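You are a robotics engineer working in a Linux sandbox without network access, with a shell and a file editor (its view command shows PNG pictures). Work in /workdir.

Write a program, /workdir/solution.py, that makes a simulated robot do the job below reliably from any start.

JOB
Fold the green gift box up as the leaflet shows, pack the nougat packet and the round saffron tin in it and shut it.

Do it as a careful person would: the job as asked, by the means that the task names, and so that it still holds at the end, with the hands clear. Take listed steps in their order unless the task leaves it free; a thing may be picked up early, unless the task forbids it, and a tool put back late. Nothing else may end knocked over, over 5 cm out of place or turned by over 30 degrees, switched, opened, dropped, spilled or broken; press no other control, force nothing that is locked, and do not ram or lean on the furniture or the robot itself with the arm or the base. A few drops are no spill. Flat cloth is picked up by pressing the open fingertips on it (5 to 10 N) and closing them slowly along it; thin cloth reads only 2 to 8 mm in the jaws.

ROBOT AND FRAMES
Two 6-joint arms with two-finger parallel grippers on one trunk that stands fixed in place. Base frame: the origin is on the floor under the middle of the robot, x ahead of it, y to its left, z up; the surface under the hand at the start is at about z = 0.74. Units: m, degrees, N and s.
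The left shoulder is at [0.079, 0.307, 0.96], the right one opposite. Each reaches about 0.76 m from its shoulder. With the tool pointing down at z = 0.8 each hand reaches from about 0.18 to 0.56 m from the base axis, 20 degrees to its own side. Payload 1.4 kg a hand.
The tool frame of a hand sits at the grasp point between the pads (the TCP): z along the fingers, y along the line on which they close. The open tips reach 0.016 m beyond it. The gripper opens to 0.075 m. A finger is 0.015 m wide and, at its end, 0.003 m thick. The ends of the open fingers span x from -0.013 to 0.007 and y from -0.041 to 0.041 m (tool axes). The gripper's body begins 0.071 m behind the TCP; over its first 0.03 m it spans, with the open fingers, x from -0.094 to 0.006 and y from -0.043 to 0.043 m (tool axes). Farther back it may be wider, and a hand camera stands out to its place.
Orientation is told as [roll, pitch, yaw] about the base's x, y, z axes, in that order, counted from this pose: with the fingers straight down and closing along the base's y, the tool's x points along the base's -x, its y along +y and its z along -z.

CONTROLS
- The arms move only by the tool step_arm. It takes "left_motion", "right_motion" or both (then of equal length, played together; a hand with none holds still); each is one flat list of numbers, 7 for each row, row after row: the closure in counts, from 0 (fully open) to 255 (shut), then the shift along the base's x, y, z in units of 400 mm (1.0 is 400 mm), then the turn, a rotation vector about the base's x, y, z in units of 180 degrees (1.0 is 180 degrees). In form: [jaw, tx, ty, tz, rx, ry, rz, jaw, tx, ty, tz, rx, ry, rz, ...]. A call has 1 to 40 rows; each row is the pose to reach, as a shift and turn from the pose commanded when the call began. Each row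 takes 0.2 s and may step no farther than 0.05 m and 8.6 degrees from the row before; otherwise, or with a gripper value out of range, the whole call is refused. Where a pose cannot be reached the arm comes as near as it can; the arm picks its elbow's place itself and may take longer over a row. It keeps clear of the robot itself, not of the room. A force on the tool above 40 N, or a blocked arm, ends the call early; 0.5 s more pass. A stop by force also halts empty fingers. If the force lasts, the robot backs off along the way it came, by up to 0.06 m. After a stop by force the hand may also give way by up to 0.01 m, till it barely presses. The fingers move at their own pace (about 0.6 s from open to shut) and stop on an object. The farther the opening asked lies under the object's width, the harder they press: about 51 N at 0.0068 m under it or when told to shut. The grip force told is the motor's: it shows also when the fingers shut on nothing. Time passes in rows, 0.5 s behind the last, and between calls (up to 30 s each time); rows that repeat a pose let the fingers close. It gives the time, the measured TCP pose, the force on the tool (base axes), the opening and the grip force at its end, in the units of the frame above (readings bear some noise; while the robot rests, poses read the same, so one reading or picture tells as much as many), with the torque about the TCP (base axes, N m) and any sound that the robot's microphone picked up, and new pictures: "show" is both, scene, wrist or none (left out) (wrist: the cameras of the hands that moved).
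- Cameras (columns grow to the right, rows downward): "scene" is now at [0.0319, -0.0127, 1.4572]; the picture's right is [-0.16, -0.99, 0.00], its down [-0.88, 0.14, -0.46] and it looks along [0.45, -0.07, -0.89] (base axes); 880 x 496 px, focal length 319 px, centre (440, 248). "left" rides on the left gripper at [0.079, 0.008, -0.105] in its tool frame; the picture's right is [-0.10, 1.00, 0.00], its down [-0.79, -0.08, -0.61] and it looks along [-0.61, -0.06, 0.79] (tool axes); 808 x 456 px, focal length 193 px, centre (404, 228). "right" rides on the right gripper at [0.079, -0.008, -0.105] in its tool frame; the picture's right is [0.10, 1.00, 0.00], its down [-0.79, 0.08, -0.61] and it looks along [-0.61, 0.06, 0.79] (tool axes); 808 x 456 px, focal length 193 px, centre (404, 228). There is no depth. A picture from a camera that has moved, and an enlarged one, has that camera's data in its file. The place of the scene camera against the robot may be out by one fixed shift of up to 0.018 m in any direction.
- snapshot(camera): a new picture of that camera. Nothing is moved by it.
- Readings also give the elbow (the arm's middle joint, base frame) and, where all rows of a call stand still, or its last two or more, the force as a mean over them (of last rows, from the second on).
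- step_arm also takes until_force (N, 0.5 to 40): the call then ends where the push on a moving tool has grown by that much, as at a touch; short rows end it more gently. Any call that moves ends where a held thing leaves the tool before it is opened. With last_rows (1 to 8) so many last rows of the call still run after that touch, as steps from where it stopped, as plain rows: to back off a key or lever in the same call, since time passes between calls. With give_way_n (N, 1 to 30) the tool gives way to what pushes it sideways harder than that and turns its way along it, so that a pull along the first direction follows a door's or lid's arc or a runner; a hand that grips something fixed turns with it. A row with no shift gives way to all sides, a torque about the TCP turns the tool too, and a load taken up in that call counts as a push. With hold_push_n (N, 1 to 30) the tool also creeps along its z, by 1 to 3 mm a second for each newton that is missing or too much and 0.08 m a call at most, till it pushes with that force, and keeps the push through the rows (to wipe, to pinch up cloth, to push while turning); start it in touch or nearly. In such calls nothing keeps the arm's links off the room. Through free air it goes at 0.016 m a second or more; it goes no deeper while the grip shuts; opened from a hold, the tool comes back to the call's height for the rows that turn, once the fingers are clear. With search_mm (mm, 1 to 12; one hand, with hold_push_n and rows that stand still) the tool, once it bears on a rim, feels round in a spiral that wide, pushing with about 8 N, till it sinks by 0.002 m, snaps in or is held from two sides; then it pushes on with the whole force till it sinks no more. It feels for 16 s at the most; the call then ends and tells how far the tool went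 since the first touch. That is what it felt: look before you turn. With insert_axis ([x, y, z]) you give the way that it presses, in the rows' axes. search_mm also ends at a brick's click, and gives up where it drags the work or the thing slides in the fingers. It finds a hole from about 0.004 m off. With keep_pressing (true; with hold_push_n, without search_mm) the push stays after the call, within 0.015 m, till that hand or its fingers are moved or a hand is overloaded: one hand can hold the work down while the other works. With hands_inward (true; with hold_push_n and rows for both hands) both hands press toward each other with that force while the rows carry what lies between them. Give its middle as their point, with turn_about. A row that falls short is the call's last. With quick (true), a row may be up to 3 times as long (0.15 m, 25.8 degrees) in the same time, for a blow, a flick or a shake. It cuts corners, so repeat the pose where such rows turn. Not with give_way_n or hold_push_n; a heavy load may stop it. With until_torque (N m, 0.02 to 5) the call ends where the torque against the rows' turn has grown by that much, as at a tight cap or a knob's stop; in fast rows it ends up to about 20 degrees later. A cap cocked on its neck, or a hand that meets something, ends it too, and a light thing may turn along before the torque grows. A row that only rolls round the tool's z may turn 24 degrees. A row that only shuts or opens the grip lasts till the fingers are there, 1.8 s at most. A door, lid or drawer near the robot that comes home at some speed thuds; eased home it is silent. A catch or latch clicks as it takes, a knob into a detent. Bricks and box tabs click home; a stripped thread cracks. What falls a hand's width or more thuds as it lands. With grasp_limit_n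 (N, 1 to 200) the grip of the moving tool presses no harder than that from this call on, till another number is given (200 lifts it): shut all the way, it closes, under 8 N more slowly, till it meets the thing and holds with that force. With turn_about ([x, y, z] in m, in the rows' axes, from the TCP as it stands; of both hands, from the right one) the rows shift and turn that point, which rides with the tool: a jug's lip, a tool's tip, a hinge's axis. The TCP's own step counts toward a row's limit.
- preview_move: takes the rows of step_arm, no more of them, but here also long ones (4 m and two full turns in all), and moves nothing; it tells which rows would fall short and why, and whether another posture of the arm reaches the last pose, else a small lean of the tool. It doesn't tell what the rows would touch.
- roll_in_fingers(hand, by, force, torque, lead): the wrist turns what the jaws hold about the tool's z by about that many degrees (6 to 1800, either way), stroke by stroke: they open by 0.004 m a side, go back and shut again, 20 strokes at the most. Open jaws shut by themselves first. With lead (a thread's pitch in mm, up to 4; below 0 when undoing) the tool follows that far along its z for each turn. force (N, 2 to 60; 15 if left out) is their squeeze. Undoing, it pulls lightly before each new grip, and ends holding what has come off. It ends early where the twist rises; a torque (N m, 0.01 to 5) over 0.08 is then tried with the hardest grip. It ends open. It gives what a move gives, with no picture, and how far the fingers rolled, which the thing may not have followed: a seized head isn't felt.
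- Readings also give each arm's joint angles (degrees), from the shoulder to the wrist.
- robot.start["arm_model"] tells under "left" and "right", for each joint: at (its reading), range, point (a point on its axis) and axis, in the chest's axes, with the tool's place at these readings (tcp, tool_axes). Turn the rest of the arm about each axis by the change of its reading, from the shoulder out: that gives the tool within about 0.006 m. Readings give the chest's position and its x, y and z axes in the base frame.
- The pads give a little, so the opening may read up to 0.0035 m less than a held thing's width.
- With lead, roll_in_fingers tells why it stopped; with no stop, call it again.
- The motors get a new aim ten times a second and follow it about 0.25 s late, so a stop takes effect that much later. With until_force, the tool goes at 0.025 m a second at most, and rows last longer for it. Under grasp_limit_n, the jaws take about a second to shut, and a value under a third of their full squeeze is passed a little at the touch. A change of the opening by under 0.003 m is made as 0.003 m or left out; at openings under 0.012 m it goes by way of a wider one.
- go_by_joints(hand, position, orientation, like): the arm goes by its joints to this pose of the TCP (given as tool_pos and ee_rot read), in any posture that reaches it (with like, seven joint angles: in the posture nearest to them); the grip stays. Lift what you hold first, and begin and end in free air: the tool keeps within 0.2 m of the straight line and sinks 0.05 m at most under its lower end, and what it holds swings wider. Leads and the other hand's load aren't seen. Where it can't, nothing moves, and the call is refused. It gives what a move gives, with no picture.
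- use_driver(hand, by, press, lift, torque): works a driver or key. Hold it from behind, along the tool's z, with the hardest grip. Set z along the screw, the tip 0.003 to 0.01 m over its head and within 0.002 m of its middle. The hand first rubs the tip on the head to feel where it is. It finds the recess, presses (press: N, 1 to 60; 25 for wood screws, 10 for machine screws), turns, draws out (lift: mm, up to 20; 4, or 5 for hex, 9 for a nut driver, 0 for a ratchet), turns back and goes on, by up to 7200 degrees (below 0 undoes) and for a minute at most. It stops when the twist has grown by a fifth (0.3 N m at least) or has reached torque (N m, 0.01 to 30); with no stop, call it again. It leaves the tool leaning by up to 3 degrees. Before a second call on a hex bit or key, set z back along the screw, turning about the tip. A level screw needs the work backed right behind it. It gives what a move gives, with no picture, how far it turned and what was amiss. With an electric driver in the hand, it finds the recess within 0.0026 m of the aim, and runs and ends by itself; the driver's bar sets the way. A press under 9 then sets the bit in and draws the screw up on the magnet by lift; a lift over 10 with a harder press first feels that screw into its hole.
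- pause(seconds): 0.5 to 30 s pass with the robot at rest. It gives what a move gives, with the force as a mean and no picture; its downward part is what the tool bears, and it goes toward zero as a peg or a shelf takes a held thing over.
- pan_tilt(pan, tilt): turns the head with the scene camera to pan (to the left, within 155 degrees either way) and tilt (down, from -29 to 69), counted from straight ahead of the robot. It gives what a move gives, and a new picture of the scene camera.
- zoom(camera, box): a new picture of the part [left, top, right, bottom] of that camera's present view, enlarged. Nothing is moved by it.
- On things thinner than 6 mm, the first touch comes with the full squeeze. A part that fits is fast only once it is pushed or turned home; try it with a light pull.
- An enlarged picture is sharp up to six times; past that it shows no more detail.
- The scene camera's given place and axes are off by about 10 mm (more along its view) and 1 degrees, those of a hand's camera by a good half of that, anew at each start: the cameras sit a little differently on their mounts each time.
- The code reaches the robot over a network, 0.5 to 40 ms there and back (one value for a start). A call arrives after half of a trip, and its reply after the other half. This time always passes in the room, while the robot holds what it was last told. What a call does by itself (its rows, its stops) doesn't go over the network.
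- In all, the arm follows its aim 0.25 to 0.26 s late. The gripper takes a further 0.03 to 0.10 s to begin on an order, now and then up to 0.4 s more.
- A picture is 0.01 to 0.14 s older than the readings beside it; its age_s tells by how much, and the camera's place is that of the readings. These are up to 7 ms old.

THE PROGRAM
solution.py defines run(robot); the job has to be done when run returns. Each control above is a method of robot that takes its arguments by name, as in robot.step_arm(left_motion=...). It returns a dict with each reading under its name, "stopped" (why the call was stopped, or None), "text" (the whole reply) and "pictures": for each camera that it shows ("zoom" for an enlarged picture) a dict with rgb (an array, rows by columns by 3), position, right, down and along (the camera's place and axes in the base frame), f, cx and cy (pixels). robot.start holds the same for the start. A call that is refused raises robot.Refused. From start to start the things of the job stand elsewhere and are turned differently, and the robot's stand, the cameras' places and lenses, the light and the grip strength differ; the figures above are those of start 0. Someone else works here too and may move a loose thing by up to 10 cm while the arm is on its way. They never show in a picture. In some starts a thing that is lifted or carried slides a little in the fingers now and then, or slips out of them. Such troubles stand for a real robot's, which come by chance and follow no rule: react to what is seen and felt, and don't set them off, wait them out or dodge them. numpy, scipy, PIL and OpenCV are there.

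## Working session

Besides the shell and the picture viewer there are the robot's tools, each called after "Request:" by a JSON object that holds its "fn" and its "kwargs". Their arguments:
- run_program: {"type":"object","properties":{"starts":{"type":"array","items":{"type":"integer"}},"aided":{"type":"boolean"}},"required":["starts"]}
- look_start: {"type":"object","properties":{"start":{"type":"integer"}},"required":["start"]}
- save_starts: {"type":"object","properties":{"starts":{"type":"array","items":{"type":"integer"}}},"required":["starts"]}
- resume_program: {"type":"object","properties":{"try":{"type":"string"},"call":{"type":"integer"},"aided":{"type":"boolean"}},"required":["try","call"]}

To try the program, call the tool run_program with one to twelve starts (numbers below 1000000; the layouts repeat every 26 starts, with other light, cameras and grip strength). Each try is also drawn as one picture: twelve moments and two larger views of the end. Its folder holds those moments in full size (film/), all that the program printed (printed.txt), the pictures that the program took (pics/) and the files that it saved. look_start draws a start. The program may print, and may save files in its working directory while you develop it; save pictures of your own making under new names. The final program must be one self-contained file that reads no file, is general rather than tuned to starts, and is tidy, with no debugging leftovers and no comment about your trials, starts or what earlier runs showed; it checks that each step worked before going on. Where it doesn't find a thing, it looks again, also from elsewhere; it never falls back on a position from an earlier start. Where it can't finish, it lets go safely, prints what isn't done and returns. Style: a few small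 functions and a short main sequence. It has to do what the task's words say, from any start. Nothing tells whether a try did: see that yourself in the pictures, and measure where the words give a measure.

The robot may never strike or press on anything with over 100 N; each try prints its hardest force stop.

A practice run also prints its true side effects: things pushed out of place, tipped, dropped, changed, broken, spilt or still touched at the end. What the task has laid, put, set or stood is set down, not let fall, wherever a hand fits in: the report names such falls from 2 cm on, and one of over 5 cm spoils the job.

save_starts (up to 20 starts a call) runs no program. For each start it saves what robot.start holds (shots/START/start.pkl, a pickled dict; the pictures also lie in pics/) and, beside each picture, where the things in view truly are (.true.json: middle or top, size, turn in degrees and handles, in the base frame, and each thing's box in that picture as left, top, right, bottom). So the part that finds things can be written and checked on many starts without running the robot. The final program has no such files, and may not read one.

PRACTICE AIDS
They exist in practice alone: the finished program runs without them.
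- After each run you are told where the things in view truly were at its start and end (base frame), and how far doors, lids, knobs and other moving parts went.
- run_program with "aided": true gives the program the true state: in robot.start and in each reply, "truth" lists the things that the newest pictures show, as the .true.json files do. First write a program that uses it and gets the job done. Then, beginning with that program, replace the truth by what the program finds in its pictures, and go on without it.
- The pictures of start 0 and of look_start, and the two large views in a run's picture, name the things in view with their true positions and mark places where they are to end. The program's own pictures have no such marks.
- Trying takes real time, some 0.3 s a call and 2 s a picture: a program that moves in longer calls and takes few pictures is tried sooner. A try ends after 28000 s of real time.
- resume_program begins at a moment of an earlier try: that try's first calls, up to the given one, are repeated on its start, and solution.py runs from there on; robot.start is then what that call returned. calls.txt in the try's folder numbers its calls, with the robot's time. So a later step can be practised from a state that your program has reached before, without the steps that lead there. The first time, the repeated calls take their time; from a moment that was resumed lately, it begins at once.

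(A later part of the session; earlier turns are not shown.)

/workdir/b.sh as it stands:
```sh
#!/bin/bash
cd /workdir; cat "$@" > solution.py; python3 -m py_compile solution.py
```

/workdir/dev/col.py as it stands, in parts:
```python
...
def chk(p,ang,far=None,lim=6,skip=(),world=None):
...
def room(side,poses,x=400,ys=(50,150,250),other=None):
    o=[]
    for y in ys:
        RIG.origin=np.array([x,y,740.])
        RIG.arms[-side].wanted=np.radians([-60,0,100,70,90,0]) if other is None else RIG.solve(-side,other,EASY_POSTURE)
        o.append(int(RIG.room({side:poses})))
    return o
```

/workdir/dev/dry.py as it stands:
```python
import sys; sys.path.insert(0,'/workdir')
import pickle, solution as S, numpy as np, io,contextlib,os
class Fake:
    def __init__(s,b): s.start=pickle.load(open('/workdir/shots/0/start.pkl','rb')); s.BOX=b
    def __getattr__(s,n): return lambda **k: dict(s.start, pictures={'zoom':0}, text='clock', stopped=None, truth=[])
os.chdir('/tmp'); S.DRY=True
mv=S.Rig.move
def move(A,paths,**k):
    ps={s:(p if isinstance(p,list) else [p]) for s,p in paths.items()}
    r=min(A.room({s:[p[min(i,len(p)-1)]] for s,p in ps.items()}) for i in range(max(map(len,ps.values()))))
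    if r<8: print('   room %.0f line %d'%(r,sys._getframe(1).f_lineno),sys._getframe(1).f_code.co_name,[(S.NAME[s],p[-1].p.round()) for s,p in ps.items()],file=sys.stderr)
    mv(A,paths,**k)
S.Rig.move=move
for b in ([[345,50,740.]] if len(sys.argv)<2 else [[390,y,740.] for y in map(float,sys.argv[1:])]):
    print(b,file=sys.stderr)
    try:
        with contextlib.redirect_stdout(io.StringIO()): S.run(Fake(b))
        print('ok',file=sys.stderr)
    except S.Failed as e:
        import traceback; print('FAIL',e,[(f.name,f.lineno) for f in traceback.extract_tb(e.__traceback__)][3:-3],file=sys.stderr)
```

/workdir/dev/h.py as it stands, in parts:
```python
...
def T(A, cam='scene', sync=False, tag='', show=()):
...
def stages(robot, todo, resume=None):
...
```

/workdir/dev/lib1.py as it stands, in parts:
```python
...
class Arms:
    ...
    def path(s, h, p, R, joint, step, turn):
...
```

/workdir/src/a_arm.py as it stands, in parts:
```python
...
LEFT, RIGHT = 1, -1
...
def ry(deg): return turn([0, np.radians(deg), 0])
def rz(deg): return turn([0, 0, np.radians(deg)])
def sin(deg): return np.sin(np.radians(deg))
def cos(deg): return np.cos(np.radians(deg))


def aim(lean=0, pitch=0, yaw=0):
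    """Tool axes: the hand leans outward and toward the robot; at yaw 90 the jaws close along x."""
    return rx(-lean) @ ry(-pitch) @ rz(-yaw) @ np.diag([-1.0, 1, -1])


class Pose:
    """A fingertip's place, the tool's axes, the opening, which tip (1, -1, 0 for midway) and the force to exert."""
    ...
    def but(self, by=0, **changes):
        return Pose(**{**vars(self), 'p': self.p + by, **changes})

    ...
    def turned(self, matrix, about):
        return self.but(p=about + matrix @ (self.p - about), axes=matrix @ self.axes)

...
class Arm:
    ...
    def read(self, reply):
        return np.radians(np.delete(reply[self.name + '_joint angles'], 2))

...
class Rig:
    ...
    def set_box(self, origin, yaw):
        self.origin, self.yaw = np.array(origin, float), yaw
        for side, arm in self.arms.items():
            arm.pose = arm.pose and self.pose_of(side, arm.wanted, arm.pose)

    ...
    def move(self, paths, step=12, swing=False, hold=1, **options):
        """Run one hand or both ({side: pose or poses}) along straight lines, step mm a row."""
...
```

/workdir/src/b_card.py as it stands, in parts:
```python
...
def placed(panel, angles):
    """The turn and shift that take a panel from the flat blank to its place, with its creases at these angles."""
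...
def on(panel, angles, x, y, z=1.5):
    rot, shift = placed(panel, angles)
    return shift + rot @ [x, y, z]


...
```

View /workdir/start0/pics/000_scene.png

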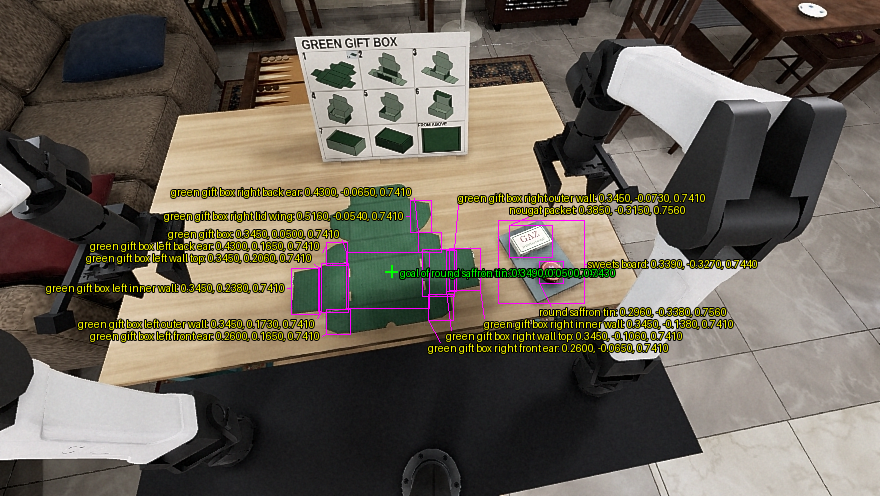

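```bash
cd /workdir; cat dev/vis0.py; cat dev/cal2.py; cat dev/e3.py | head -80; ls pics | head -80; ls runs/032_start0 runs/032_start0/pics
```

```text
import numpy as np, cv2
from scipy.optimize import least_squares
from scipy.ndimage import map_coordinates, gaussian_filter
HALF = np.array([(-105.5,0),(-106.5,4.5),(-110,9),(-116,11),(-116,91.5),(-114.5,91.5),(-112,118),(-99,144),(-62,144),(-58.8,141),(-58.3,152),(-58.3,155),(-54.5,155),(-51,218.5),
  (51,218.5),(54.5,155),(58.3,155),(58.3,152),(58.8,141),(62,144),(99,144),(112,118),(114.5,91.5),(116,91.5),(116,83.5),(119,83.5),(121.8,93.6),(128.7,105),(138.7,115.3),(151.5,124.7),(166,133.1),(203.3,133.1),(220.3,83.5),(227.5,83.5),(227.5,78),(259,78),(267,76.4),(274,71.5),(279,64.5),(280.5,56.5),(280.5,0)])/1000
OUT = np.vstack([HALF[:-1], (HALF[1:]*[1,-1])[::-1]])
def samples(poly, ds=0.004):
    P=[];N=[];I=[]
    for i,(a,b) in enumerate(zip(poly,np.roll(poly,-1,0))):
        L=np.linalg.norm(b-a)
        if L<0.006: continue
        n=max(1,int(L/ds)); t=(np.arange(n)+.5)/n; d=(b-a)/L
        P+=list(a+t[:,None]*(b-a)); N+=[[-d[1],d[0]]]*n; I+=[i]*n
    return np.array(P),np.array(N),np.array(I)
SP,SN,SI=samples(OUT)
def greenness(rgb):
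    f=cv2.GaussianBlur(rgb.astype(np.float32),(0,0),0.7)
    return (f[...,1]-f[...,0])/(f[...,1]+f[...,0]+12)
def pj(C,R,f,cx,cy,X):
    q=(X-C)@R; z=np.maximum(q[...,2],1e-3)
    return np.stack([cx+f*q[...,0]/z,cy+f*q[...,1]/z],-1)
def fit_cam(c,origin,expv,free_f=False,draw=None):
    C0=np.array(c['position'])-origin; R0=np.array([c['right'],c['down'],c['along']]).T
    U,_,V=np.linalg.svd(R0); R0=U@V
    g=greenness(c['rgb']); red=cv2.GaussianBlur(c['rgb'][...,0].astype(np.float32),(0,0),0.6)
    gm=np.clip(g/0.12,0,1); tb=(g<0.05)&(red>70)
    H,W=g.shape; x=np.zeros(7)
    cam=lambda x:(C0+x[:3],expv(x[3:6])@R0,c['f']*(1+x[6]*free_f),c['cx'],c['cy'])
    for rng in [30,20,12,8,5,3,3,2]:
        C=cam(x)[0]; facing=((C[:2]-SP)*SN).sum(1)>0
        X=np.c_[SP,np.where(facing,0.0,0.003)]
        u=pj(*cam(x),X); t=pj(*cam(x),X+np.c_[SN[:,1],-SN[:,0],0*SN[:,0]]*1e-4)-u
        n=np.c_[-t[:,1],t[:,0]]; n/=np.linalg.norm(n,axis=1)[:,None]+1e-12
        o=pj(*cam(x),X+np.c_[SN,0*SN[:,0]]*1e-4)-u; n*=np.sign((n*o).sum(1))[:,None]
        s=np.arange(-rng-3,rng+3.01,0.5); Q=u[:,None]+s[None,:,None]*n[:,None]
        S=lambda im:map_coordinates(im,[Q[...,1]-.5,Q[...,0]-.5],order=1,cval=0)
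        G=S(gm);T=S(tb.astype('f'));Rd=S(red)
        gr=Rd[:,7:-5]-Rd[:,5:-7]
        sc=gr*G[:,:-12]*T[:,12:]*np.exp(-0.5*(s[6:-6]/rng)**2)
        k=np.clip(sc.argmax(1),1,gr.shape[1]-2); i=np.arange(len(k))
        a,b,d=gr[i,k-1],gr[i,k],gr[i,k+1]; off=s[6:-6][k]+0.5*np.clip(0.5*(a-d)/np.minimum(a-2*b+d,-1e-3),-1,1)
        ok=(sc[i,k]>10)&(u[:,0]>3)&(u[:,0]<W-3)&(u[:,1]>3)&(u[:,1]<H-3)&((X-C)@cam(x)[1][:,2]>0.02)
        tgt=u+off[:,None]*n
        res=lambda x:np.r_[((pj(*cam(x),X[ok])-tgt[ok])*n[ok]).sum(1),x[:3]/0.01*rng/8,x[3:6]/0.08*rng/8,x[6]/0.02]
        r=least_squares(res,x,loss='cauchy',f_scale=max(0.4,rng/6),x_scale=0.01); x=r.x
    e=r.fun[:-7]; scale=np.abs((o*n).sum(1))[ok]/1e-4
    if draw is not None:
        im=cv2.resize(c['rgb'][...,::-1],None,fx=2,fy=2)
        for p,k in zip(pj(*cam(x),X),ok): cv2.circle(im,(int(p[0]*2),int(p[1]*2)),1,(0,0,255) if k else (255,0,0),-1)
        cv2.imwrite(draw,im)
    return dict(C=cam(x)[0]+origin,R=cam(x)[1],x=x,n=ok.sum(),med=np.median(np.abs(e)),idx=np.nonzero(ok)[0],emm=-e/scale*1000,scale=scale)
import pickle,sys,numpy as np
sys.path.insert(0,'dev'); from lib1 import *
from scipy.optimize import least_squares
D=pickle.load(open('/tmp/cal.pkl','rb'))
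st=pickle.load(open('shots/0/start.pkl','rb'))
def grav(K,q):
    p,R,J,P=K.fk(q); A=J[3:].T
    hand=p+R@[-0.04,0,-0.11]
    ms=[(1,1.47,(P[1]+P[2])/2),(2,0.98,(P[2]+P[3])/2),(3,0.47,(P[3]+P[4])/2),(4,0.4,P[5]),(5,0.7,hand)]
    return np.array([sum(A[j]@np.cross(c-P[j],[0,0,-9.81*m]) for k,m,c in ms if k>=j) for j in range(6)])
for d in sorted({F['d'] for F in D}):
  for h in HANDS:
    K=Kin(st,h); S=[F for F in D if F['d']==d and F['h']==h]
    for F in S:
        c=F['c']; F['Rc']=F['Rt'].T@np.array([c['right'],c['down'],c['along']]).T; F['tc']=F['Rt'].T@(c['position']-F['p']); F['g']=grav(K,F['q']); F['s']=np.tanh(np.degrees(F['qc']-F['q'])/0.4)
    Rc=Rot.from_matrix([F['Rc'] for F in S]).mean().as_matrix(); tc=np.mean([F['tc'] for F in S],0)
    print(d,h,tc,np.std([F['tc'] for F in S],0))
    for name,mask in [('off',[1,0,0,0]),('off+flex',[1,1,0,0]),('off+flex+bl',[1,1,1,0]),('off+flex+bl+dir',[1,1,1,1])]:
        def res(x,pr=False):
            e=[]
            for F in S:
                q=F['q']+np.radians(x[:6]+mask[1]*x[6:12]*F['g']+mask[2]*x[12:18]*np.tanh(F['g']/0.05)+mask[3]*x[24:30]*F['s'])
                p0,R0_,_,_=K.fk(F['q']); p,R,_,_=K.fk(q); p=p+F['p']-p0; R=R@R0_.T@F['Rt']
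                e.append(np.r_[(p+R@(tc+x[18:21]/1000)-F['C'])*1000,np.degrees(rotv(R@expv(np.radians(x[21:24]))@Rc@F['R'].T))*4])
            if pr: return np.array(e)
            return np.r_[np.ravel(e),x[:18]/3,x[18:21]/10,x[21:]/2]
        r=least_squares(res,np.zeros(30)); e=res(r.x,1)
        print('  ',name,'rms mm',e[:,:3].std(0).round(2),'deg',(e[:,3:].std(0)/4).round(2),'\n      off',r.x[:6].round(2),*(['flex',r.x[6:12].round(2)] if mask[1] else []),*(['bl',r.x[12:18].round(2)] if mask[2] else []),*(['dir',r.x[24:].round(2)] if mask[3] else []),'cam',r.x[18:24].round(1))
print(np.array([F['g'] for F in S]).round(2)[:6])
def run(robot):
    A = Arms(robot); rng = np.random.default_rng(1)
    b = [t for t in robot.start['truth'] if t['name'] == 'green gift box'][0]['centre'] if 'truth' in robot.start else [0.345, 0.05]
    A.go(left=([0.25,0.35,0.95], rpy(), 255), right=([0.25,-0.35,0.95], rpy(), 255), joint=True, quiet=True)
    robot.pan_tilt(pan=np.degrees(np.arctan2(b[1], b[0])), tilt=62)
    A.log.append((None, robot.snapshot(camera='scene')))
    for h, sg in (('left', 1), ('right', -1)):
        n = 0
        while n < 16:
            p = np.array([b[0] + rng.uniform(-0.12, 0.12), b[1] + sg * rng.uniform(-0.05, 0.2), rng.uniform(0.83, 0.92)])
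            R = RX(-sg * rng.uniform(-10, 45)) @ RY(rng.uniform(-35, 20)) @ RZ(-sg * rng.uniform(-40, 130)) @ R0
            q, e = A.K[h].ik(p, R, A.q[h])
            if e > 1e-4 or (np.abs(q - A.K[h].rng.T) < 0.1).any(): continue
            cam = p + R @ [0.079, 0, -0.105]; v = np.array([b[0] + 0.03, b[1], 0.74]) - cam
            if v @ R @ [-0.4, 0, 0.9] < 0.75 * np.linalg.norm(v): continue
            n += 1
            A.go(**{h: (p, R, 255)}, joint=True, quiet=True, show='wrist')
            for k in range(2):
                dq = np.radians(rng.choice([-4, 4], 6)) * [1, .7, .7, 1, 1, 1]
                p2, R2 = A.K[h].fk(np.clip(q + dq, A.K[h].rng[:,0]+.02, A.K[h].rng[:,1]-.02))[:2]
                if p2[2] > 0.79: A.go(**{h: (p2, R2, 255)}, joint=True, quiet=True, step=0.02)
        A.go(**{h: ([0.25, sg*0.35, 0.95], rpy(), 255)}, joint=True, quiet=True)
    pickle.dump(A.log, open('log.pkl', 'wb'))
a.png
leaf.png
rect.png
starts.png
runs/032_start0:
back.pkl
calls.txt
film
film.png
front.pkl
pics
printed.txt
solution.py

runs/032_start0/pics:
029_right.json
029_right.png
035_right.json
035_right.png
037_right.json
037_right.png
041_left.json
041_left.png
044_left.json
044_left.png
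052_right.json
052_right.png
056_right.json
056_right.png
058_right.json
058_right.png
061_right.json
061_right.png
063_right.json
063_right.png
065_right.json
065_right.png
068_right.json
068_right.png
071_right.json
071_right.png
073_zoom.json
073_zoom.png
```

View /workdir/pics/leaf.png

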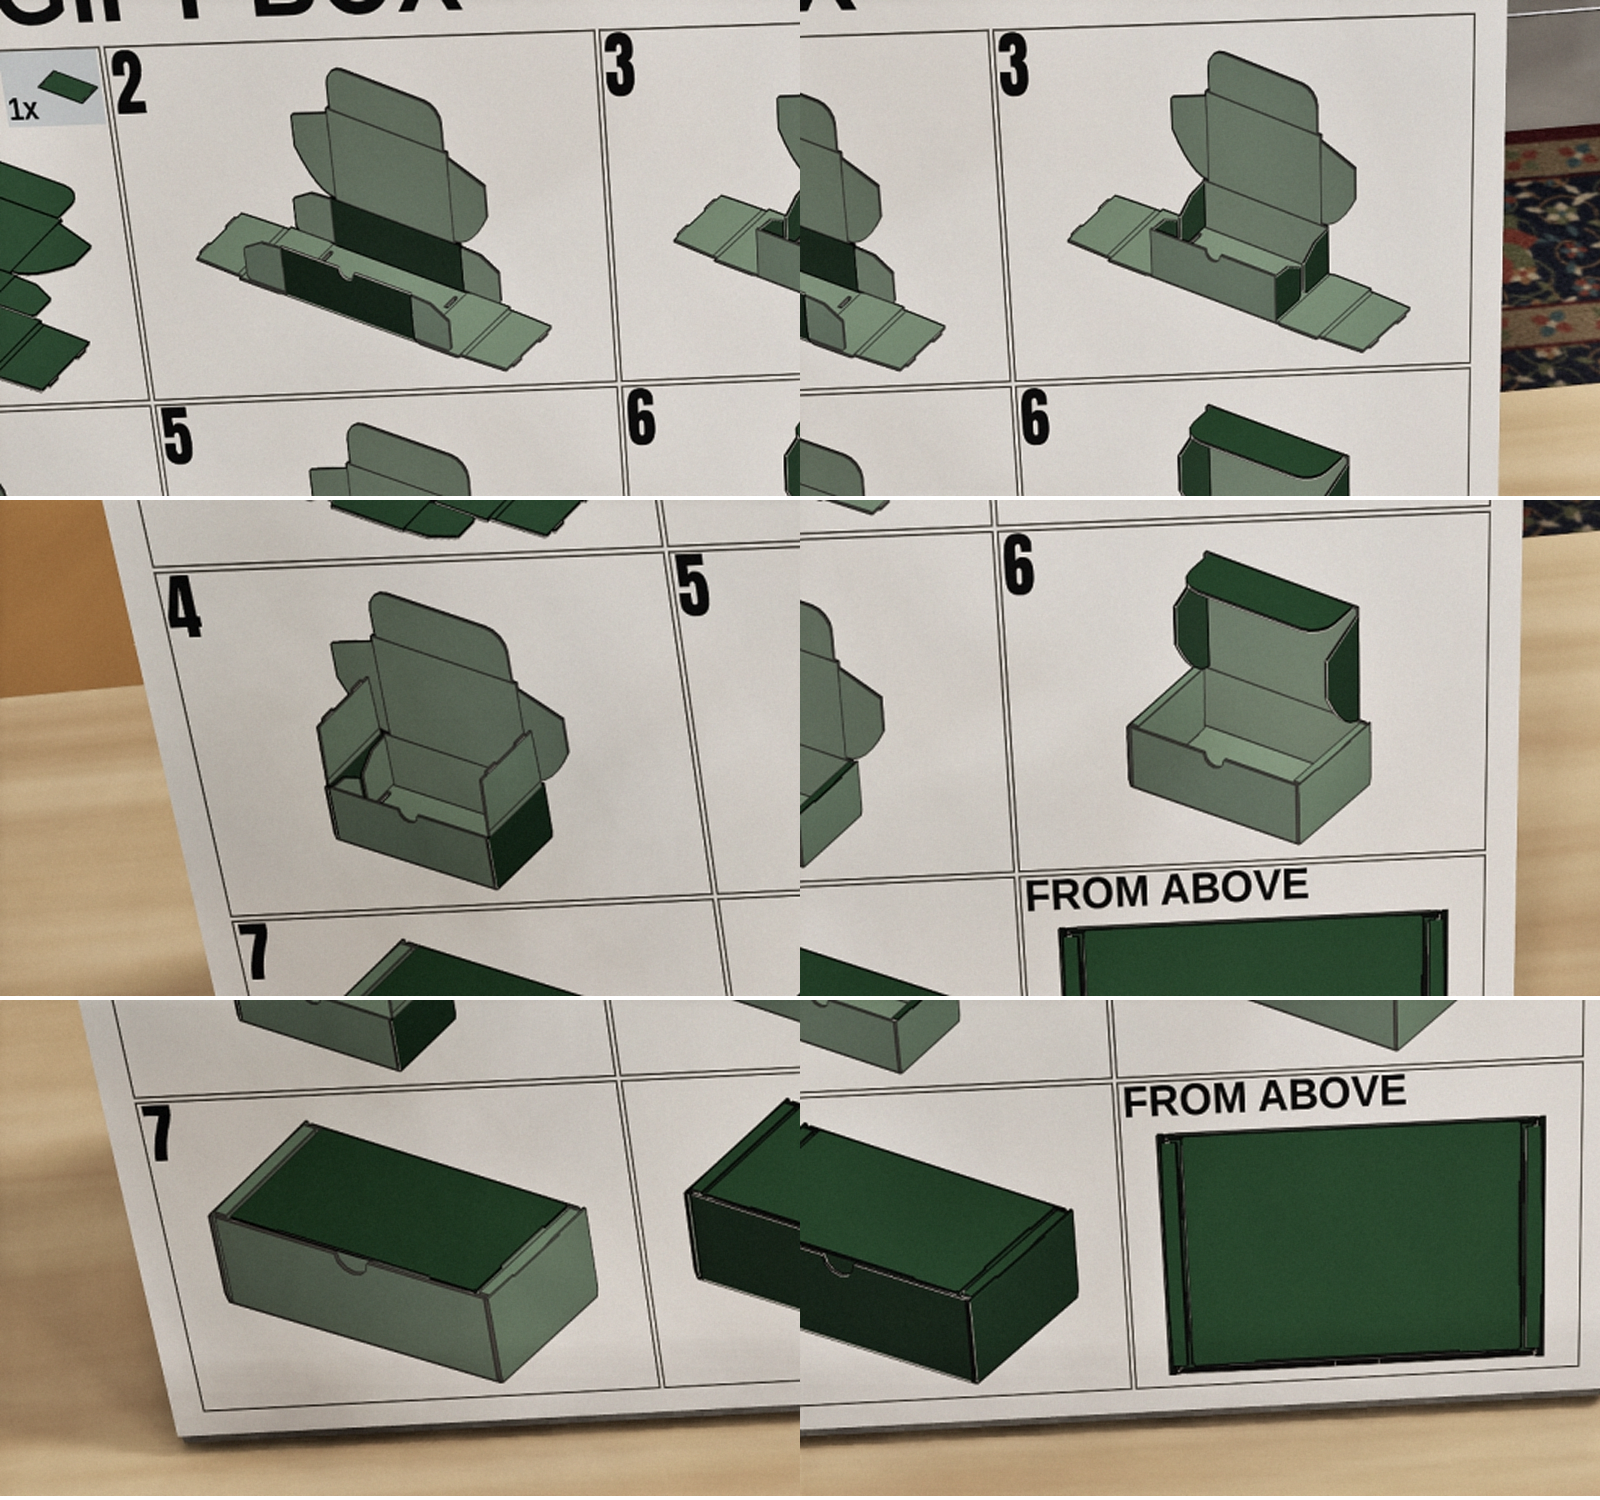

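```bash
cd /workdir; cat runs/032_start0/printed.txt | head -80; python3 -c "
import json,glob
for f in sorted(glob.glob('shots/0/pics/*scene.true.json')):
    d=json.load(open(f))
    for t in (d if isinstance(d,list) else d.get('things',d)): print(t)
" | cut -c1-400
```

```text
T26  RFE=61 box [0. 0. 2.] 0.0 tilt 0 | l[-6.  1. -1.] w70 r[ 1. -2.  1.] w2
T28  FW=47 RFE=61 box [0. 0. 1.] 0.0 tilt 0 | l[-5.  1. -1.] w70 r[-2.  2. -4.] w2
T31  FW=46 RFE=61 box [1. 0. 2.] 0.0 tilt 0 | l[-1.  2. -2.] w40 r[-1.  2. -3.] w2
T33  BW=2 FW=49 RFE=60 box [ 7. -4.  4.] -1.0 tilt 2 | l[ 6. -0.  2.] w5 r[ 4.  4. -0.] w2
T39  BW=2 FW=82 RFE=34 box [14. -4.  3.] 0.0 tilt 2 | l[ 7. -1.  2.] w4 r[2. 1. 0.] w40
== front ends at call 39
T42  BW=5 FW=65 RFE=34 ROW=-3 box [11. 10. 35.] 1.0 tilt 14 right back ear@[  95. -104.   34.] | l[8. 4. 2.] w2 r[-0.  1.  3.] w69
[ 87.  115.2  62.8]
T44  FW=75 RBE=6 RFE=34 ROW=-2 box [12. 13. 45.] 2.0 tilt 7 | l[6. 5. 2.] w2 r[ 2.  1. -3.] w2
T46  BW=112 FW=76 RFE=34 ROW=-2 box [-6. 11. 48.] 2.0 tilt 11 front wall@[-73.  12.  70.] right back ear@[ 40. -96.  98.] | l[-9.  1. -4.] w2 r[ 0.  5. -5.] w2
T48  BW=136 FW=67 L=-8 RBE=-2 RFE=34 ROW=-2 box [-8. 12. 43.] 1.0 tilt 13 front wall@[-80.  12.  58.] right back ear@[ 27. -98.  86.] | l[-11.   2. -11.] w2 r[ 0.  4. -4.] w2
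T50  BW=141 FW=84 L=-30 RBE=-9 RFE=34 ROW=-2 box [-12.  23.  48.] 3.0 tilt 25 front wall@[-81.  18.  48.] right back ear@[ 16. -92.  82.] | l[-11.   8. -15.] w3 r[-1. -2.  5.] w3
T52  BW=86 FW=89 RBE=4 RFE=34 ROW=-2 box [ 5.  9. 51.] 2.0 tilt 8 front wall@[-54.  11.  79.] right back ear@[ 63. -99.  95.] | l[ 1. -0.  4.] w2 r[  4.  10. -13.] w2
T55  BW=69 FW=72 LOW=2 LWT=2 RFE=34 ROW=-2 box [ 1.  7. 34.] 1.0 tilt 17 | l[-1. -0.  4.] w2 r[-0.  0. -5.] w40
T57  BW=68 FW=89 RFE=34 ROW=2 box [ 4. -6.  6.] 0.0 tilt 2 | l[ 1. -7.  4.] w2 r[-4.  2. -8.] w40
== back ends at call 57
{'name': 'green gift box', 'centre': [0.345, 0.05, 0.741], 'size': [0.186, 0.113, 0.003], 'yaw': -90.0, 'tilt': 0, 'foot_top_z': [0.74, 0.743], 'box': [346, 252, 429, 308]}
{'name': 'nougat packet', 'centre': [0.385, -0.315, 0.756], 'size': [0.09, 0.052, 0.017], 'yaw': -75.0, 'tilt': 0, 'foot_top_z': [0.748, 0.765], 'box': [509, 225, 552, 257]}
{'name': 'green gift box inside', 'top': [0.349, 0.05, 0.743], 'size': [0.142, 0.086], 'yaw': -90.0}
{'name': 'round saffron tin', 'centre': [0.296, -0.338, 0.756], 'size': [0.052, 0.051, 0.017], 'yaw': -75.0, 'tilt': 0, 'foot_top_z': [0.748, 0.765], 'box': [539, 261, 563, 283]}
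{'name': 'sweets board', 'centre': [0.339, -0.327, 0.744], 'size': [0.13, 0.19, 0.008], 'yaw': -75.0, 'tilt': 0, 'foot_top_z': [0.74, 0.748], 'box': [498, 220, 584, 303]}
{'name': 'green gift box left inner wall', 'centre': [0.345, 0.238, 0.741], 'handles': [[0.345, 0.259, 0.741]], 'moves': 'turns', 'axis': [1.0, 0.0, 0.0], 'pivot': [0.345, 0.209, 0.741], 'now': 0.0, 'shut_open': [90.0, 0.0], 'box': [291, 268, 319, 314]}
{'name': 'green gift box left wall top', 'centre': [0.345, 0.206, 0.741], 'moves': 'turns', 'axis': [1.0, 0.0, 0.0], 'pivot': [0.345, 0.202, 0.741], 'now': 0.0, 'shut_open': [90.0, 0.0], 'box': [318, 267, 321, 311]}
{'name': 'green gift box right inner wall', 'centre': [0.345, -0.138, 0.741], 'handles': [[0.345, -0.16, 0.741]], 'moves': 'turns', 'axis': [-1.0, 0.0, 0.0], 'pivot': [0.345, -0.109, 0.741], 'now': 0.0, 'shut_open': [90.0, 0.0], 'box': [449, 248, 480, 290]}
{'name': 'green gift box left outer wall', 'centre': [0.345, 0.173, 0.741], 'moves': 'turns', 'axis': [1.0, 0.0, 0.0], 'pivot': [0.345, 0.143, 0.741], 'now': -0.0, 'shut_open': [90.0, 0.0], 'box': [321, 263, 348, 312]}
{'name': 'green gift box right wall top', 'centre': [0.345, -0.106, 0.741], 'moves': 'turns', 'axis': [-1.0, 0.0, 0.0], 'pivot': [0.345, -0.102, 0.741], 'now': 0.0, 'shut_open': [90.0, 0.0], 'box': [446, 250, 456, 291]}
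{'name': 'green gift box left front ear', 'centre': [0.26, 0.165, 0.741], 'handles': [[0.264, 0.184, 0.741]], 'moves': 'turns', 'axis': [1.0, 0.0, 0.0], 'pivot': [0.258, 0.14, 0.741], 'now': -0.0, 'shut_open': [90.0, 0.0], 'box': [326, 309, 350, 334]}
{'name': 'green gift box right outer wall', 'centre': [0.345, -0.073, 0.741], 'moves': 'turns', 'axis': [-1.0, 0.0, 0.0], 'pivot': [0.345, -0.043, 0.741], 'now': -0.0, 'shut_open': [90.0, 0.0], 'box': [422, 249, 454, 296]}
{'name': 'green gift box left back ear', 'centre': [0.43, 0.165, 0.741], 'handles': [[0.426, 0.184, 0.741]], 'moves': 'turns', 'axis': [1.0, 0.0, 0.0], 'pivot': [0.432, 0.14, 0.741], 'now': 0.0, 'shut_open': [90.0, 0.0], 'box': [326, 242, 347, 265]}
{'name': 'green gift box right back ear', 'centre': [0.43, -0.065, 0.741], 'handles': [[0.426, -0.085, 0.741]], 'moves': 'turns', 'axis': [-1.0, 0.0, 0.0], 'pivot': [0.432, -0.04, 0.741], 'now': 0.0, 'shut_open': [90.0, 0.0], 'box': [418, 232, 441, 252]}
{'name': 'green gift box right front ear', 'centre': [0.26, -0.065, 0.741], 'handles': [[0.264, -0.085, 0.741]], 'moves': 'turns', 'axis': [-1.0, 0.0, 0.0], 'pivot': [0.258, -0.04, 0.741], 'now': -0.0, 'shut_open': [90.0, 0.0], 'box': [428, 294, 453, 320]}
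{'name': 'green gift box right lid wing', 'centre': [0.516, -0.054, 0.741], 'handles': [[0.528, -0.074, 0.741]], 'moves': 'turns', 'axis': [-1.0, 0.0, 0.0], 'pivot': [0.514, -0.032, 0.741], 'now': 0.0, 'shut_open': [90.0, 0.0], 'box': [410, 200, 431, 232]}
```

```bash
cd /workdir; cp dev/s1.py dev/s1_old.py; cat > dev/s1.py <<'EOF'

PARK = Pose([-30, 230, 190], aim(15, 10, 20))
FRONT_CREASE = np.array([-56.5, 0, 1.5])
END = {'front': -1, 'back': 1}
def park(A, *sides): A.move({s: PARK.but(gap=A.at(s).gap if A.at(s) else 0) for s in sides}, swing=True)
def press(A, side, pose, force=16):
    A.move({side: [pose.but(by=[0, 0, 45]), pose.but(by=[0, 0, 12]), pose.but(by=[0, 0, -2]), pose.but(force=[0, 0, -force])]}, swing=True)
def lift(A, side, by=45):
    A.move({side: [A.at(side).but(force=(0, 0, 0)), A.at(side).but(by=[0, 0, by], force=(0, 0, 0))]}, hold=0)

def slide_to(A, x, y, pose):
    goal = np.array([x, y, 740])
    for _ in range(3):
        d = rz(-A.yaw) @ (goal - A.origin)
        if np.linalg.norm(d) < 9 and abs(A.yaw) < 4: break
        press(A, LEFT, pose, 5)
        u = d / np.linalg.norm(d)
        A.move({LEFT: [A.at(LEFT).but(force=4 * u + [0, 0, -5]), A.at(LEFT).turned(rz(-1.2 * A.yaw), np.zeros(3)).but(by=1.2 * d + 3 * u, force=4 * u + [0, 0, -5])]}, step=10)
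        lift(A, LEFT, 70); A.set_box(goal, 0)
        T(A, sync=True)

def slide(A):
    park(A, LEFT, RIGHT)
    slide_to(A, 385, max(A.origin[1], 130), Pose([0, 0, 3], aim(0, 10), 70))

def pry(A, s, wall, pitch=0):
    x = 80 * END[wall]
    tip = Pose([x, 157, 0], aim(0, pitch))
    A.move({s: [tip.but(by=[0, 0, 40]), tip.but(by=[0, 0, 10])]}, swing=True, hold=0)
    edge = tip.but(p=[x, 146, 0])
    def at(a, F=2.5):
        d, n = np.array([0, cos(a), sin(a)]), np.array([0, -sin(a), cos(a)])
        return Pose([x, 90, 1.5] + 56 * d - 1.5 * n, aim(-min(a, 18), pitch), force=-F * d)
    A.move({s: [tip.but(by=[0, 0, -3]), tip.but(force=[0, 0, -3]), edge.but(force=[0, -2.5, -3]), edge.but(force=[0, -4, -3])]}, step=4)
    A.move({s: [edge.but(force=[0, -3, -2]), at(0)] + [at(a) for a in range(4, 42, 4)]}, step=10, hold=0); T(A, s)
    A.move({s: [A.at(s).but(by=[0, 10, 8], force=(0, 0, 0)), tip.but(by=[0, 10, 50])]}); T(A, s, sync=True)

def ear_grip(wall, angle, ear, slant, **more):
    angles = {wall: angle, wall + ' ear': ear}
    return Pose(on(wall + ' ear', angles, END[wall] * 87, 123), placed(wall, angles)[0] @ aim(90 - ear, -END[wall] * slant), 3, grip=True).but(**more)

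def wall_grip(angle, **more):
    return Pose([-56.5, 32, 33], aim(28, 0, 90), 3, grip=True).turned(ry(angle - 90), FRONT_CREASE).but(**more)

def wing_grip(angle, **more):
    wing = np.interp(angle, [21, 50, 70, 90, 110, 130, 170], [25, 18, 8, 0, -8, -15, -22])
    angles = {'back': angle, 'lid': min(0, 145 - angle), 'wing': wing}
    return Pose(on('wing', angles, 184, 112), placed('lid', angles)[0] @ aim(90 - wing, -3), 3, grip=True).but(**more)

def pinch(A, s, force=30):
    A.move({s: A.at(s).but(grip=True, gap=3)}, hold=5, grasp_limit_n=force)

def let_go(A, s, gap=24, back=60):
    A.move({s: A.at(s).but(grip=False, gap=gap, force=(0, 0, 0))}, hold=3)
    A.move({s: A.at(s).back(back)}, hold=0)

def scoop(A, s, wall, ear, slant):
    x, pitch = 86 * END[wall], -END[wall] * slant
    low = Pose([x, 156, 1], aim(50, pitch), 22, 1)
    A.move({s: [low.but(by=[0, 0, 40]), low.but(by=[0, 0, 8]), low.but(force=[0, 0, -1]), low.but(p=[x, 136, 1], force=[0, 0, -1])]}, swing=True, step=5)
    def under(e, r): return low.but(p=on(wall + ' ear', {wall + ' ear': e}, x, 90 + r, -1))
    A.move({s: [under(15, 45).but(by=[0, 2, -3]), under(35, 44), under(40, 34), ear_grip(wall, 0, ear, slant, gap=14, grip=False)]}, step=5)
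    pinch(A, s); T(A, s)

def backpry(A, s=RIGHT):
    press(A, -s, Pose([-42, 20, 3], aim(0, 40), 70))
    T(A, sync=True)
    pry(A, s, 'back')

def backear(A, s=RIGHT):
    scoop(A, s, 'back', 45, 3)
    A.move({s: [ear_grip('back', a, 45, 3, force=[0, 0, -1]) for a in range(6, 49, 6)]}); T(A, s)
    A.move({s: [ear_grip('back', a, 45, 3) for a in range(42, 20, -6)]})
    let_go(A, s, 30, 50); T(A, s, sync=True, show=['right lid wing'])

def back(A, s=RIGHT):
    take = wing_grip(21, grip=False, gap=60)
    A.move({s: [take.back(50), take]}, swing=True); T(A, s, show=['right lid wing']); print(take.p)
    pinch(A, s, 200); T(A, s)
    def go(angles): A.move({s: [wing_grip(a, force=[0, 0, -np.interp(a, [90, 170], [0, 4])]) for a in angles]}); T(A, s, show=['right lid wing'])
    go(range(25, 91, 5)); go(range(95, 121, 5))
    A.move({-s: [A.at(-s).but(force=(0, 0, 0)), A.at(-s).but(by=[0, 0, 12], force=(0, 0, 0)), A.at(-s).but(by=[-50, 40, 50], force=(0, 0, 0)), A.at(-s).but(by=[-50, 210, 70], force=(0, 0, 0))]}); T(A)
    go(range(125, 151, 5)); go(range(155, 176, 5)); go(range(170, 89, -5))
    let_go(A, s, 50, 60); T(A, sync=True)

def run(robot):
    stages(robot, [slide, backpry, backear, back])
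EOF
./b.sh src/a_arm.py src/b_card.py dev/h.py dev/s1.py; python3 dev/dry.py; python3 dev/dry.py 200 250; cat > /tmp/t.py <<'EOF'
import sys; sys.path.insert(0,'/workdir/dev')
from col import *
for a in (0,24,48): print(a, chk(ear_grip('back',a,45,3),{'back':a,'back ear':45},{'back':a},skip=['back ear']))
print(chk(wing_grip(21,gap=60),{'back':21,'back ear':15},skip=['wing']))
for a in (21,50,70,90,110,130,150,170,175): print(a, chk(wing_grip(a),{'back':a,'lid':min(0,145-a),'back ear':15},skip=['wing']))
EOF
python3 /tmp/t.py
```

```text
0 
24 
48 

21 
50 
70 
90 
110 
130 
150 
170 
175 [345, 50, 740.0]
   room -6 line 355 press [('left', array([-42.,  20.,   3.]))]
   room -99 line 383 pry [('right', array([ 80., 134.,  36.]))]
FAIL the right hand cannot reach [ 80. 146.   4.] [('backpry', 416), ('pry', 383), ('move', 12)]
[390, 200.0, 740.0]
   room -1 line 355 press [('left', array([-42.,  20.,   3.]))]
   room -99 line 377 pry [('right', array([ 80., 157.,  10.]))]
FAIL the right hand cannot reach [ 80. 157.  40.] [('backpry', 416), ('pry', 377), ('move', 12)]
[390, 250.0, 740.0]
   room -0 line 355 press [('left', array([-42.,  20.,   3.]))]
   room -99 line 377 pry [('right', array([ 80., 157.,  10.]))]
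FAIL the right hand cannot reach [ 80. 157.  40.] [('backpry', 416), ('pry', 377), ('move', 12)]
```

```bash
cd /workdir; cat > /tmp/t.py <<'EOF'
import sys; sys.path.insert(0,'/workdir/dev')
from col import *
for lean in (0,8,18):
  for pitch in (0,10,20,30,40):
    print(lean,pitch,room(RIGHT,[Pose([80,146,0],aim(0,pitch)),Pose([80,134,36],aim(-lean,pitch))],385,(130,170,210,250)))
print('scoop', room(RIGHT,[Pose([86,156,1],aim(50,-3),22,1),Pose([86,156,41],aim(50,-3),22,1)]+[ear_grip('back',a,45,3) for a in (0,24,48)],385,(130,170,210,250)))
EOF
python3 /tmp/t.py
```

```text
0 0 [-99, -99, -99, -99]
0 10 [91, 55, -99, -99]
0 20 [136, 123, 90, -99]
0 30 [122, 122, 122, 110]
0 40 [113, 113, 113, 113]
8 0 [-99, -99, -99, -99]
8 10 [48, -99, -99, -99]
8 20 [112, 81, -99, -99]
8 30 [122, 122, 105, -99]
8 40 [113, 113, 113, 113]
18 0 [-99, -99, -99, -99]
18 10 [-99, -99, -99, -99]
18 20 [62, -99, -99, -99]
18 30 [122, 88, -99, -99]
18 40 [113, 113, 110, -99]
scoop [119, 119, 119, 98]
```

```bash
cd /workdir; python3 - <<'EOF'
s=open('dev/s1.py').read()
s=s.replace("""    tip = Pose([x, 157, 0], aim(0, pitch))""","""    z = 5.5 * sin(pitch)
    tip = Pose([x, 157, z], aim(0, pitch))""").replace("edge = tip.but(p=[x, 146, 0])","edge = tip.but(p=[x, 146, z])").replace("Pose([x, 90, 1.5] + 56 * d - 1.5 * n, aim(-min(a, 18), pitch)","Pose([x, 90, 1.5 + z] + 56 * d - 1.5 * n, aim(-min(a, 12), pitch)").replace("pry(A, s, 'back')","pry(A, s, 'back', 28)")
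open('dev/s1.py','w').write(s)
EOF
./b.sh src/a_arm.py src/b_card.py dev/h.py dev/s1.py; python3 dev/dry.py; python3 dev/dry.py 200
```

```text
[345, 50, 740.0]
   room -6 line 355 press [('left', array([-42.,  20.,   3.]))]
   room -36 line 431 back [('left', array([-92., 230.,  73.]))]
ok
[390, 200.0, 740.0]
   room -1 line 355 press [('left', array([-42.,  20.,   3.]))]
   room -36 line 431 back [('left', array([-92., 230.,  73.]))]
ok
```

```bash
cd /workdir; python3 - <<'EOF'
s=open('dev/s1.py').read()
s=s.replace("A.at(-s).but(by=[-50, 40, 50], force=(0, 0, 0)), A.at(-s).but(by=[-50, 210, 70], force=(0, 0, 0))]","A.at(-s).but(by=[0, 130, 14], force=(0, 0, 0)), Pose([-35, 230, 60], aim(10, 25), 70)]")
open('dev/s1.py','w').write(s)
EOF
./b.sh src/a_arm.py src/b_card.py dev/h.py dev/s1.py; python3 dev/dry.py; python3 dev/dry.py 200
```

```text
[345, 50, 740.0]
   room -6 line 355 press [('left', array([-42.,  20.,   3.]))]
   room -6 line 431 back [('left', array([-35., 230.,  60.]))]
ok
[390, 200.0, 740.0]
   room -1 line 355 press [('left', array([-42.,  20.,   3.]))]
   room -0 line 431 back [('left', array([-35., 230.,  60.]))]
ok
```

Request:
{"fn": "run_program", "kwargs": {"starts": [0], "aided": true}}

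```text
start 0: the program ran to its end; ended at 31 s after 14 calls; force stops 0; side effects: gift box is still touched; picture: runs/033_start0/film.png
truly, at the start (base frame, m): green gift box middle [0.345, 0.05, 0.741], turned -90.0 degrees; nougat packet middle [0.385, -0.315, 0.756], turned -75.0 degrees; green gift box inside top [0.349, 0.05, 0.743], turned -90.0 degrees; round saffron tin middle [0.296, -0.338, 0.756], turned -75.0 degrees; sweets board middle [0.339, -0.327, 0.744], turned -75.0 degrees; green gift box left inner wall middle [0.345, 0.238, 0.741], turned to 0.0 degrees (shut 90.0, open 0.0); green gift box left wall top middle [0.345, 0.206, 0.741], turned to 0.0 degrees (shut 90.0, open 0.0); green gift box right inner wall middle [0.345, -0.138, 0.741], turned to 0.0 degrees (shut 90.0, open 0.0); green gift box left outer wall middle [0.345, 0.173, 0.741], turned to -0.0 degrees (shut 90.0, open 0.0); green gift box right wall top middle [0.345, -0.106, 0.741], turned to 0.0 degrees (shut 90.0, open 0.0); green gift box left front ear middle [0.26, 0.165, 0.741], turned to -0.0 degrees (shut 90.0, open 0.0); green gift box right outer wall middle [0.345, -0.073, 0.741], turned to -0.0 degrees (shut 90.0, open 0.0); green gift box left back ear middle [0.43, 0.165, 0.741], turned to 0.0 degrees (shut 90.0, open 0.0); green gift box right back ear middle [0.43, -0.065, 0.741], turned to 0.0 degrees (shut 90.0, open 0.0); green gift box right front ear middle [0.26, -0.065, 0.741], turned to -0.0 degrees (shut 90.0, open 0.0); green gift box right lid wing middle [0.516, -0.054, 0.741], turned to 0.0 degrees (shut 90.0, open 0.0)
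truly, at the end (base frame, m): green gift box middle [0.387, 0.126, 0.742], turned -92.0 degrees; nougat packet middle [0.385, -0.315, 0.756], turned -75.0 degrees; green gift box inside top [0.391, 0.126, 0.743], turned -92.0 degrees; round saffron tin middle [0.296, -0.338, 0.756], turned -75.0 degrees; green gift box front wall middle [0.301, 0.129, 0.742], turned to 0.0 degrees (shut 90.0, open 0.0); green gift box left front ear middle [0.307, 0.244, 0.742], turned to 0.0 degrees (shut 90.0, open 0.0); green gift box left outer wall middle [0.391, 0.249, 0.742], turned to 0.0 degrees (shut 90.0, open 0.0); green gift box right front ear middle [0.298, 0.014, 0.742], turned to 0.0 degrees (shut 90.0, open 0.0); green gift box back wall middle [0.473, 0.123, 0.742], turned to -0.0 degrees (shut 90.0, open 0.0); green gift box left wall top middle [0.393, 0.282, 0.742], turned to -0.0 degrees (shut 90.0, open 0.0); green gift box right outer wall middle [0.383, 0.003, 0.742], turned to 0.0 degrees (shut 90.0, open 0.0); green gift box left back ear middle [0.476, 0.238, 0.742], turned to 0.0 degrees (shut 90.0, open 0.0); green gift box left inner wall middle [0.394, 0.314, 0.742], turned to -0.0 degrees (shut 90.0, open 0.0); green gift box right wall top middle [0.382, -0.03, 0.742], turned to 0.0 degrees (shut 90.0, open 0.0); green gift box right back ear middle [0.468, 0.008, 0.742], turned to 0.0 degrees (shut 90.0, open 0.0); green gift box right inner wall middle [0.38, -0.062, 0.742], turned to 0.0 degrees (shut 90.0, open 0.0)
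truly, parts that move: green gift box left inner wall turns from 90 (shut) to 0 (open) degrees: 0 at the start, 0 to 0 on the way, -0 at the end; green gift box left wall top turns from 90 (shut) to 0 (open) degrees: 0 at the start, 0 to 0 on the way, -0 at the end; green gift box right inner wall turns from 90 (shut) to 0 (open) degrees: 0 at the start, 0 to 0 on the way, 0 at the end; green gift box left outer wall turns from 90 (shut) to 0 (open) degrees: -0 at the start, -0 to -0 on the way, 0 at the end; green gift box right wall top turns from 90 (shut) to 0 (open) degrees: 0 at the start, 0 to 0 on the way, 0 at the end; green gift box left front ear turns from 90 (shut) to 0 (open) degrees: -0 at the start, -0 to -0 on the way, 0 at the end; green gift box right outer wall turns from 90 (shut) to 0 (open) degrees: -0 at the start, -0 to -0 on the way, 0 at the end; green gift box left back ear turns from 90 (shut) to 0 (open) degrees: 0 at the start, 0 to 0 on the way, 0 at the end
T5  box [ -8. -22.   1.] -3.0 tilt 0 | l[ 0.  2. -4.] w70 r[-1. -1. -1.] w0
T9  box [3. 1. 1.] -4.0 tilt 0 | l[ 1.  1. -1.] w70 r[-1. -0. -1.] w0
T13  box [-5.  0.  1.] -3.0 tilt 0 | l[-1. -0. -3.] w70 r[-2. -1. -1.] w0
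== slide ends at call 13
  !14 ["left hand out of reach, approached as far as the arm can: row 20 (row 20: the arm would meet the robot's body; short by 0.003 m and 1.0 degrees)"]
FAILED a move ended early: head pan, tilt: [-9.3, 62.6] [('backpry', 415), ('press', 355)]
```

```bash
cd /workdir; cat > /tmp/t.py <<'EOF'
import sys; sys.path.insert(0,'/workdir/dev')
from col import *
for yaw in (0,45,70,90):
  for pitch in (20,30,40):
    for lean in (0,20):
      p=Pose([-35,40,3],aim(lean,pitch,yaw))
      hit=[a for a in range(100,160,3) if chk(p,{'back':a},lim=3,skip=['floor']).replace('table/f+','').replace('table/f-','').count('/')]
      print(yaw,pitch,lean,room(LEFT,[p,p.but(by=[0,0,45])],385,(130,170,210,250)),hit[:1])
EOF
python3 /tmp/t.py
```

```text
0 20 0 [21, 21, 21, 21] [103]
0 20 20 [21, 21, 21, 21] [103]
0 30 0 [7, 7, 7, 7] [112]
0 30 20 [7, 7, 7, 7] [112]
0 40 0 [-1, -1, -1, -1] [118]
0 40 20 [-1, -1, -1, -1] [118]
45 20 0 [47, 47, 47, 47] [103]
45 20 20 [47, 47, 47, 47] [103]
45 30 0 [31, 31, 31, 31] [109]
45 30 20 [31, 31, 31, 31] [109]
45 40 0 [19, 19, 19, 19] [118]
45 40 20 [19, 19, 19, 19] [118]
70 20 0 [79, 79, 79, 79] [112]
70 20 20 [79, 79, 78, 79] [112]
70 30 0 [60, 60, 60, 53] [121]
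70 30 20 [60, 53, 48, 48] [118]
70 40 0 [39, 34, 30, 26] [127]
70 40 20 [28, 26, 22, 21] [124]
90 20 0 [96, 95, 83, 73] [124]
90 20 20 [82, 72, 67, 68] [121]
90 30 0 [62, 58, 55, 45] [130]
90 30 20 [51, 45, 38, 38] [127]
90 40 0 [26, 21, 16, 12] [136]
90 40 20 [16, 14, 13, 13] [133]
```

```bash
cd /workdir; python3 - <<'EOF'
s=open('dev/s1.py').read()
s=s.replace("press(A, -s, Pose([-42, 20, 3], aim(0, 40), 70))","press(A, -s, Pose([-35, 40, 3], aim(0, 33, 90)))")
s=s.replace("A.at(-s).but(by=[0, 130, 14], force=(0, 0, 0)), Pose([-35, 230, 60], aim(10, 25), 70)]","A.at(-s).but(by=[-10, 20, 30], force=(0, 0, 0)), Pose([-40, 260, 60], aim(10, 25, 90))]")
s=s.replace("stages(robot, [slide, backpry, backear, back])","stages(robot, [backpry, backear, back], ('033_start0', 'slide'))")
open('dev/s1.py','w').write(s)
EOF
./b.sh src/a_arm.py src/b_card.py dev/h.py dev/s1.py; python3 dev/dry.py; python3 dev/dry.py 200
```

```text
[345, 50, 740.0]
ok
[390, 200.0, 740.0]
   room -99 line 431 back [('left', array([-40., 260.,  60.]))]
FAIL the left hand cannot reach [-40. 248.  58.] [('back', 431), ('move', 12)]
```

```bash
cd /workdir; sed -i 's/Pose(\[-40, 260, 60\], aim(10, 25, 90))/A.at(-s).but(by=[-10, 120, 40], force=(0, 0, 0)), Pose([-45, 260, 60], aim(10, 20, 50))/' dev/s1.py; ./b.sh src/a_arm.py src/b_card.py dev/h.py dev/s1.py; python3 dev/dry.py; python3 dev/dry.py 200
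```

```text
[345, 50, 740.0]
ok
[390, 200.0, 740.0]
ok
```

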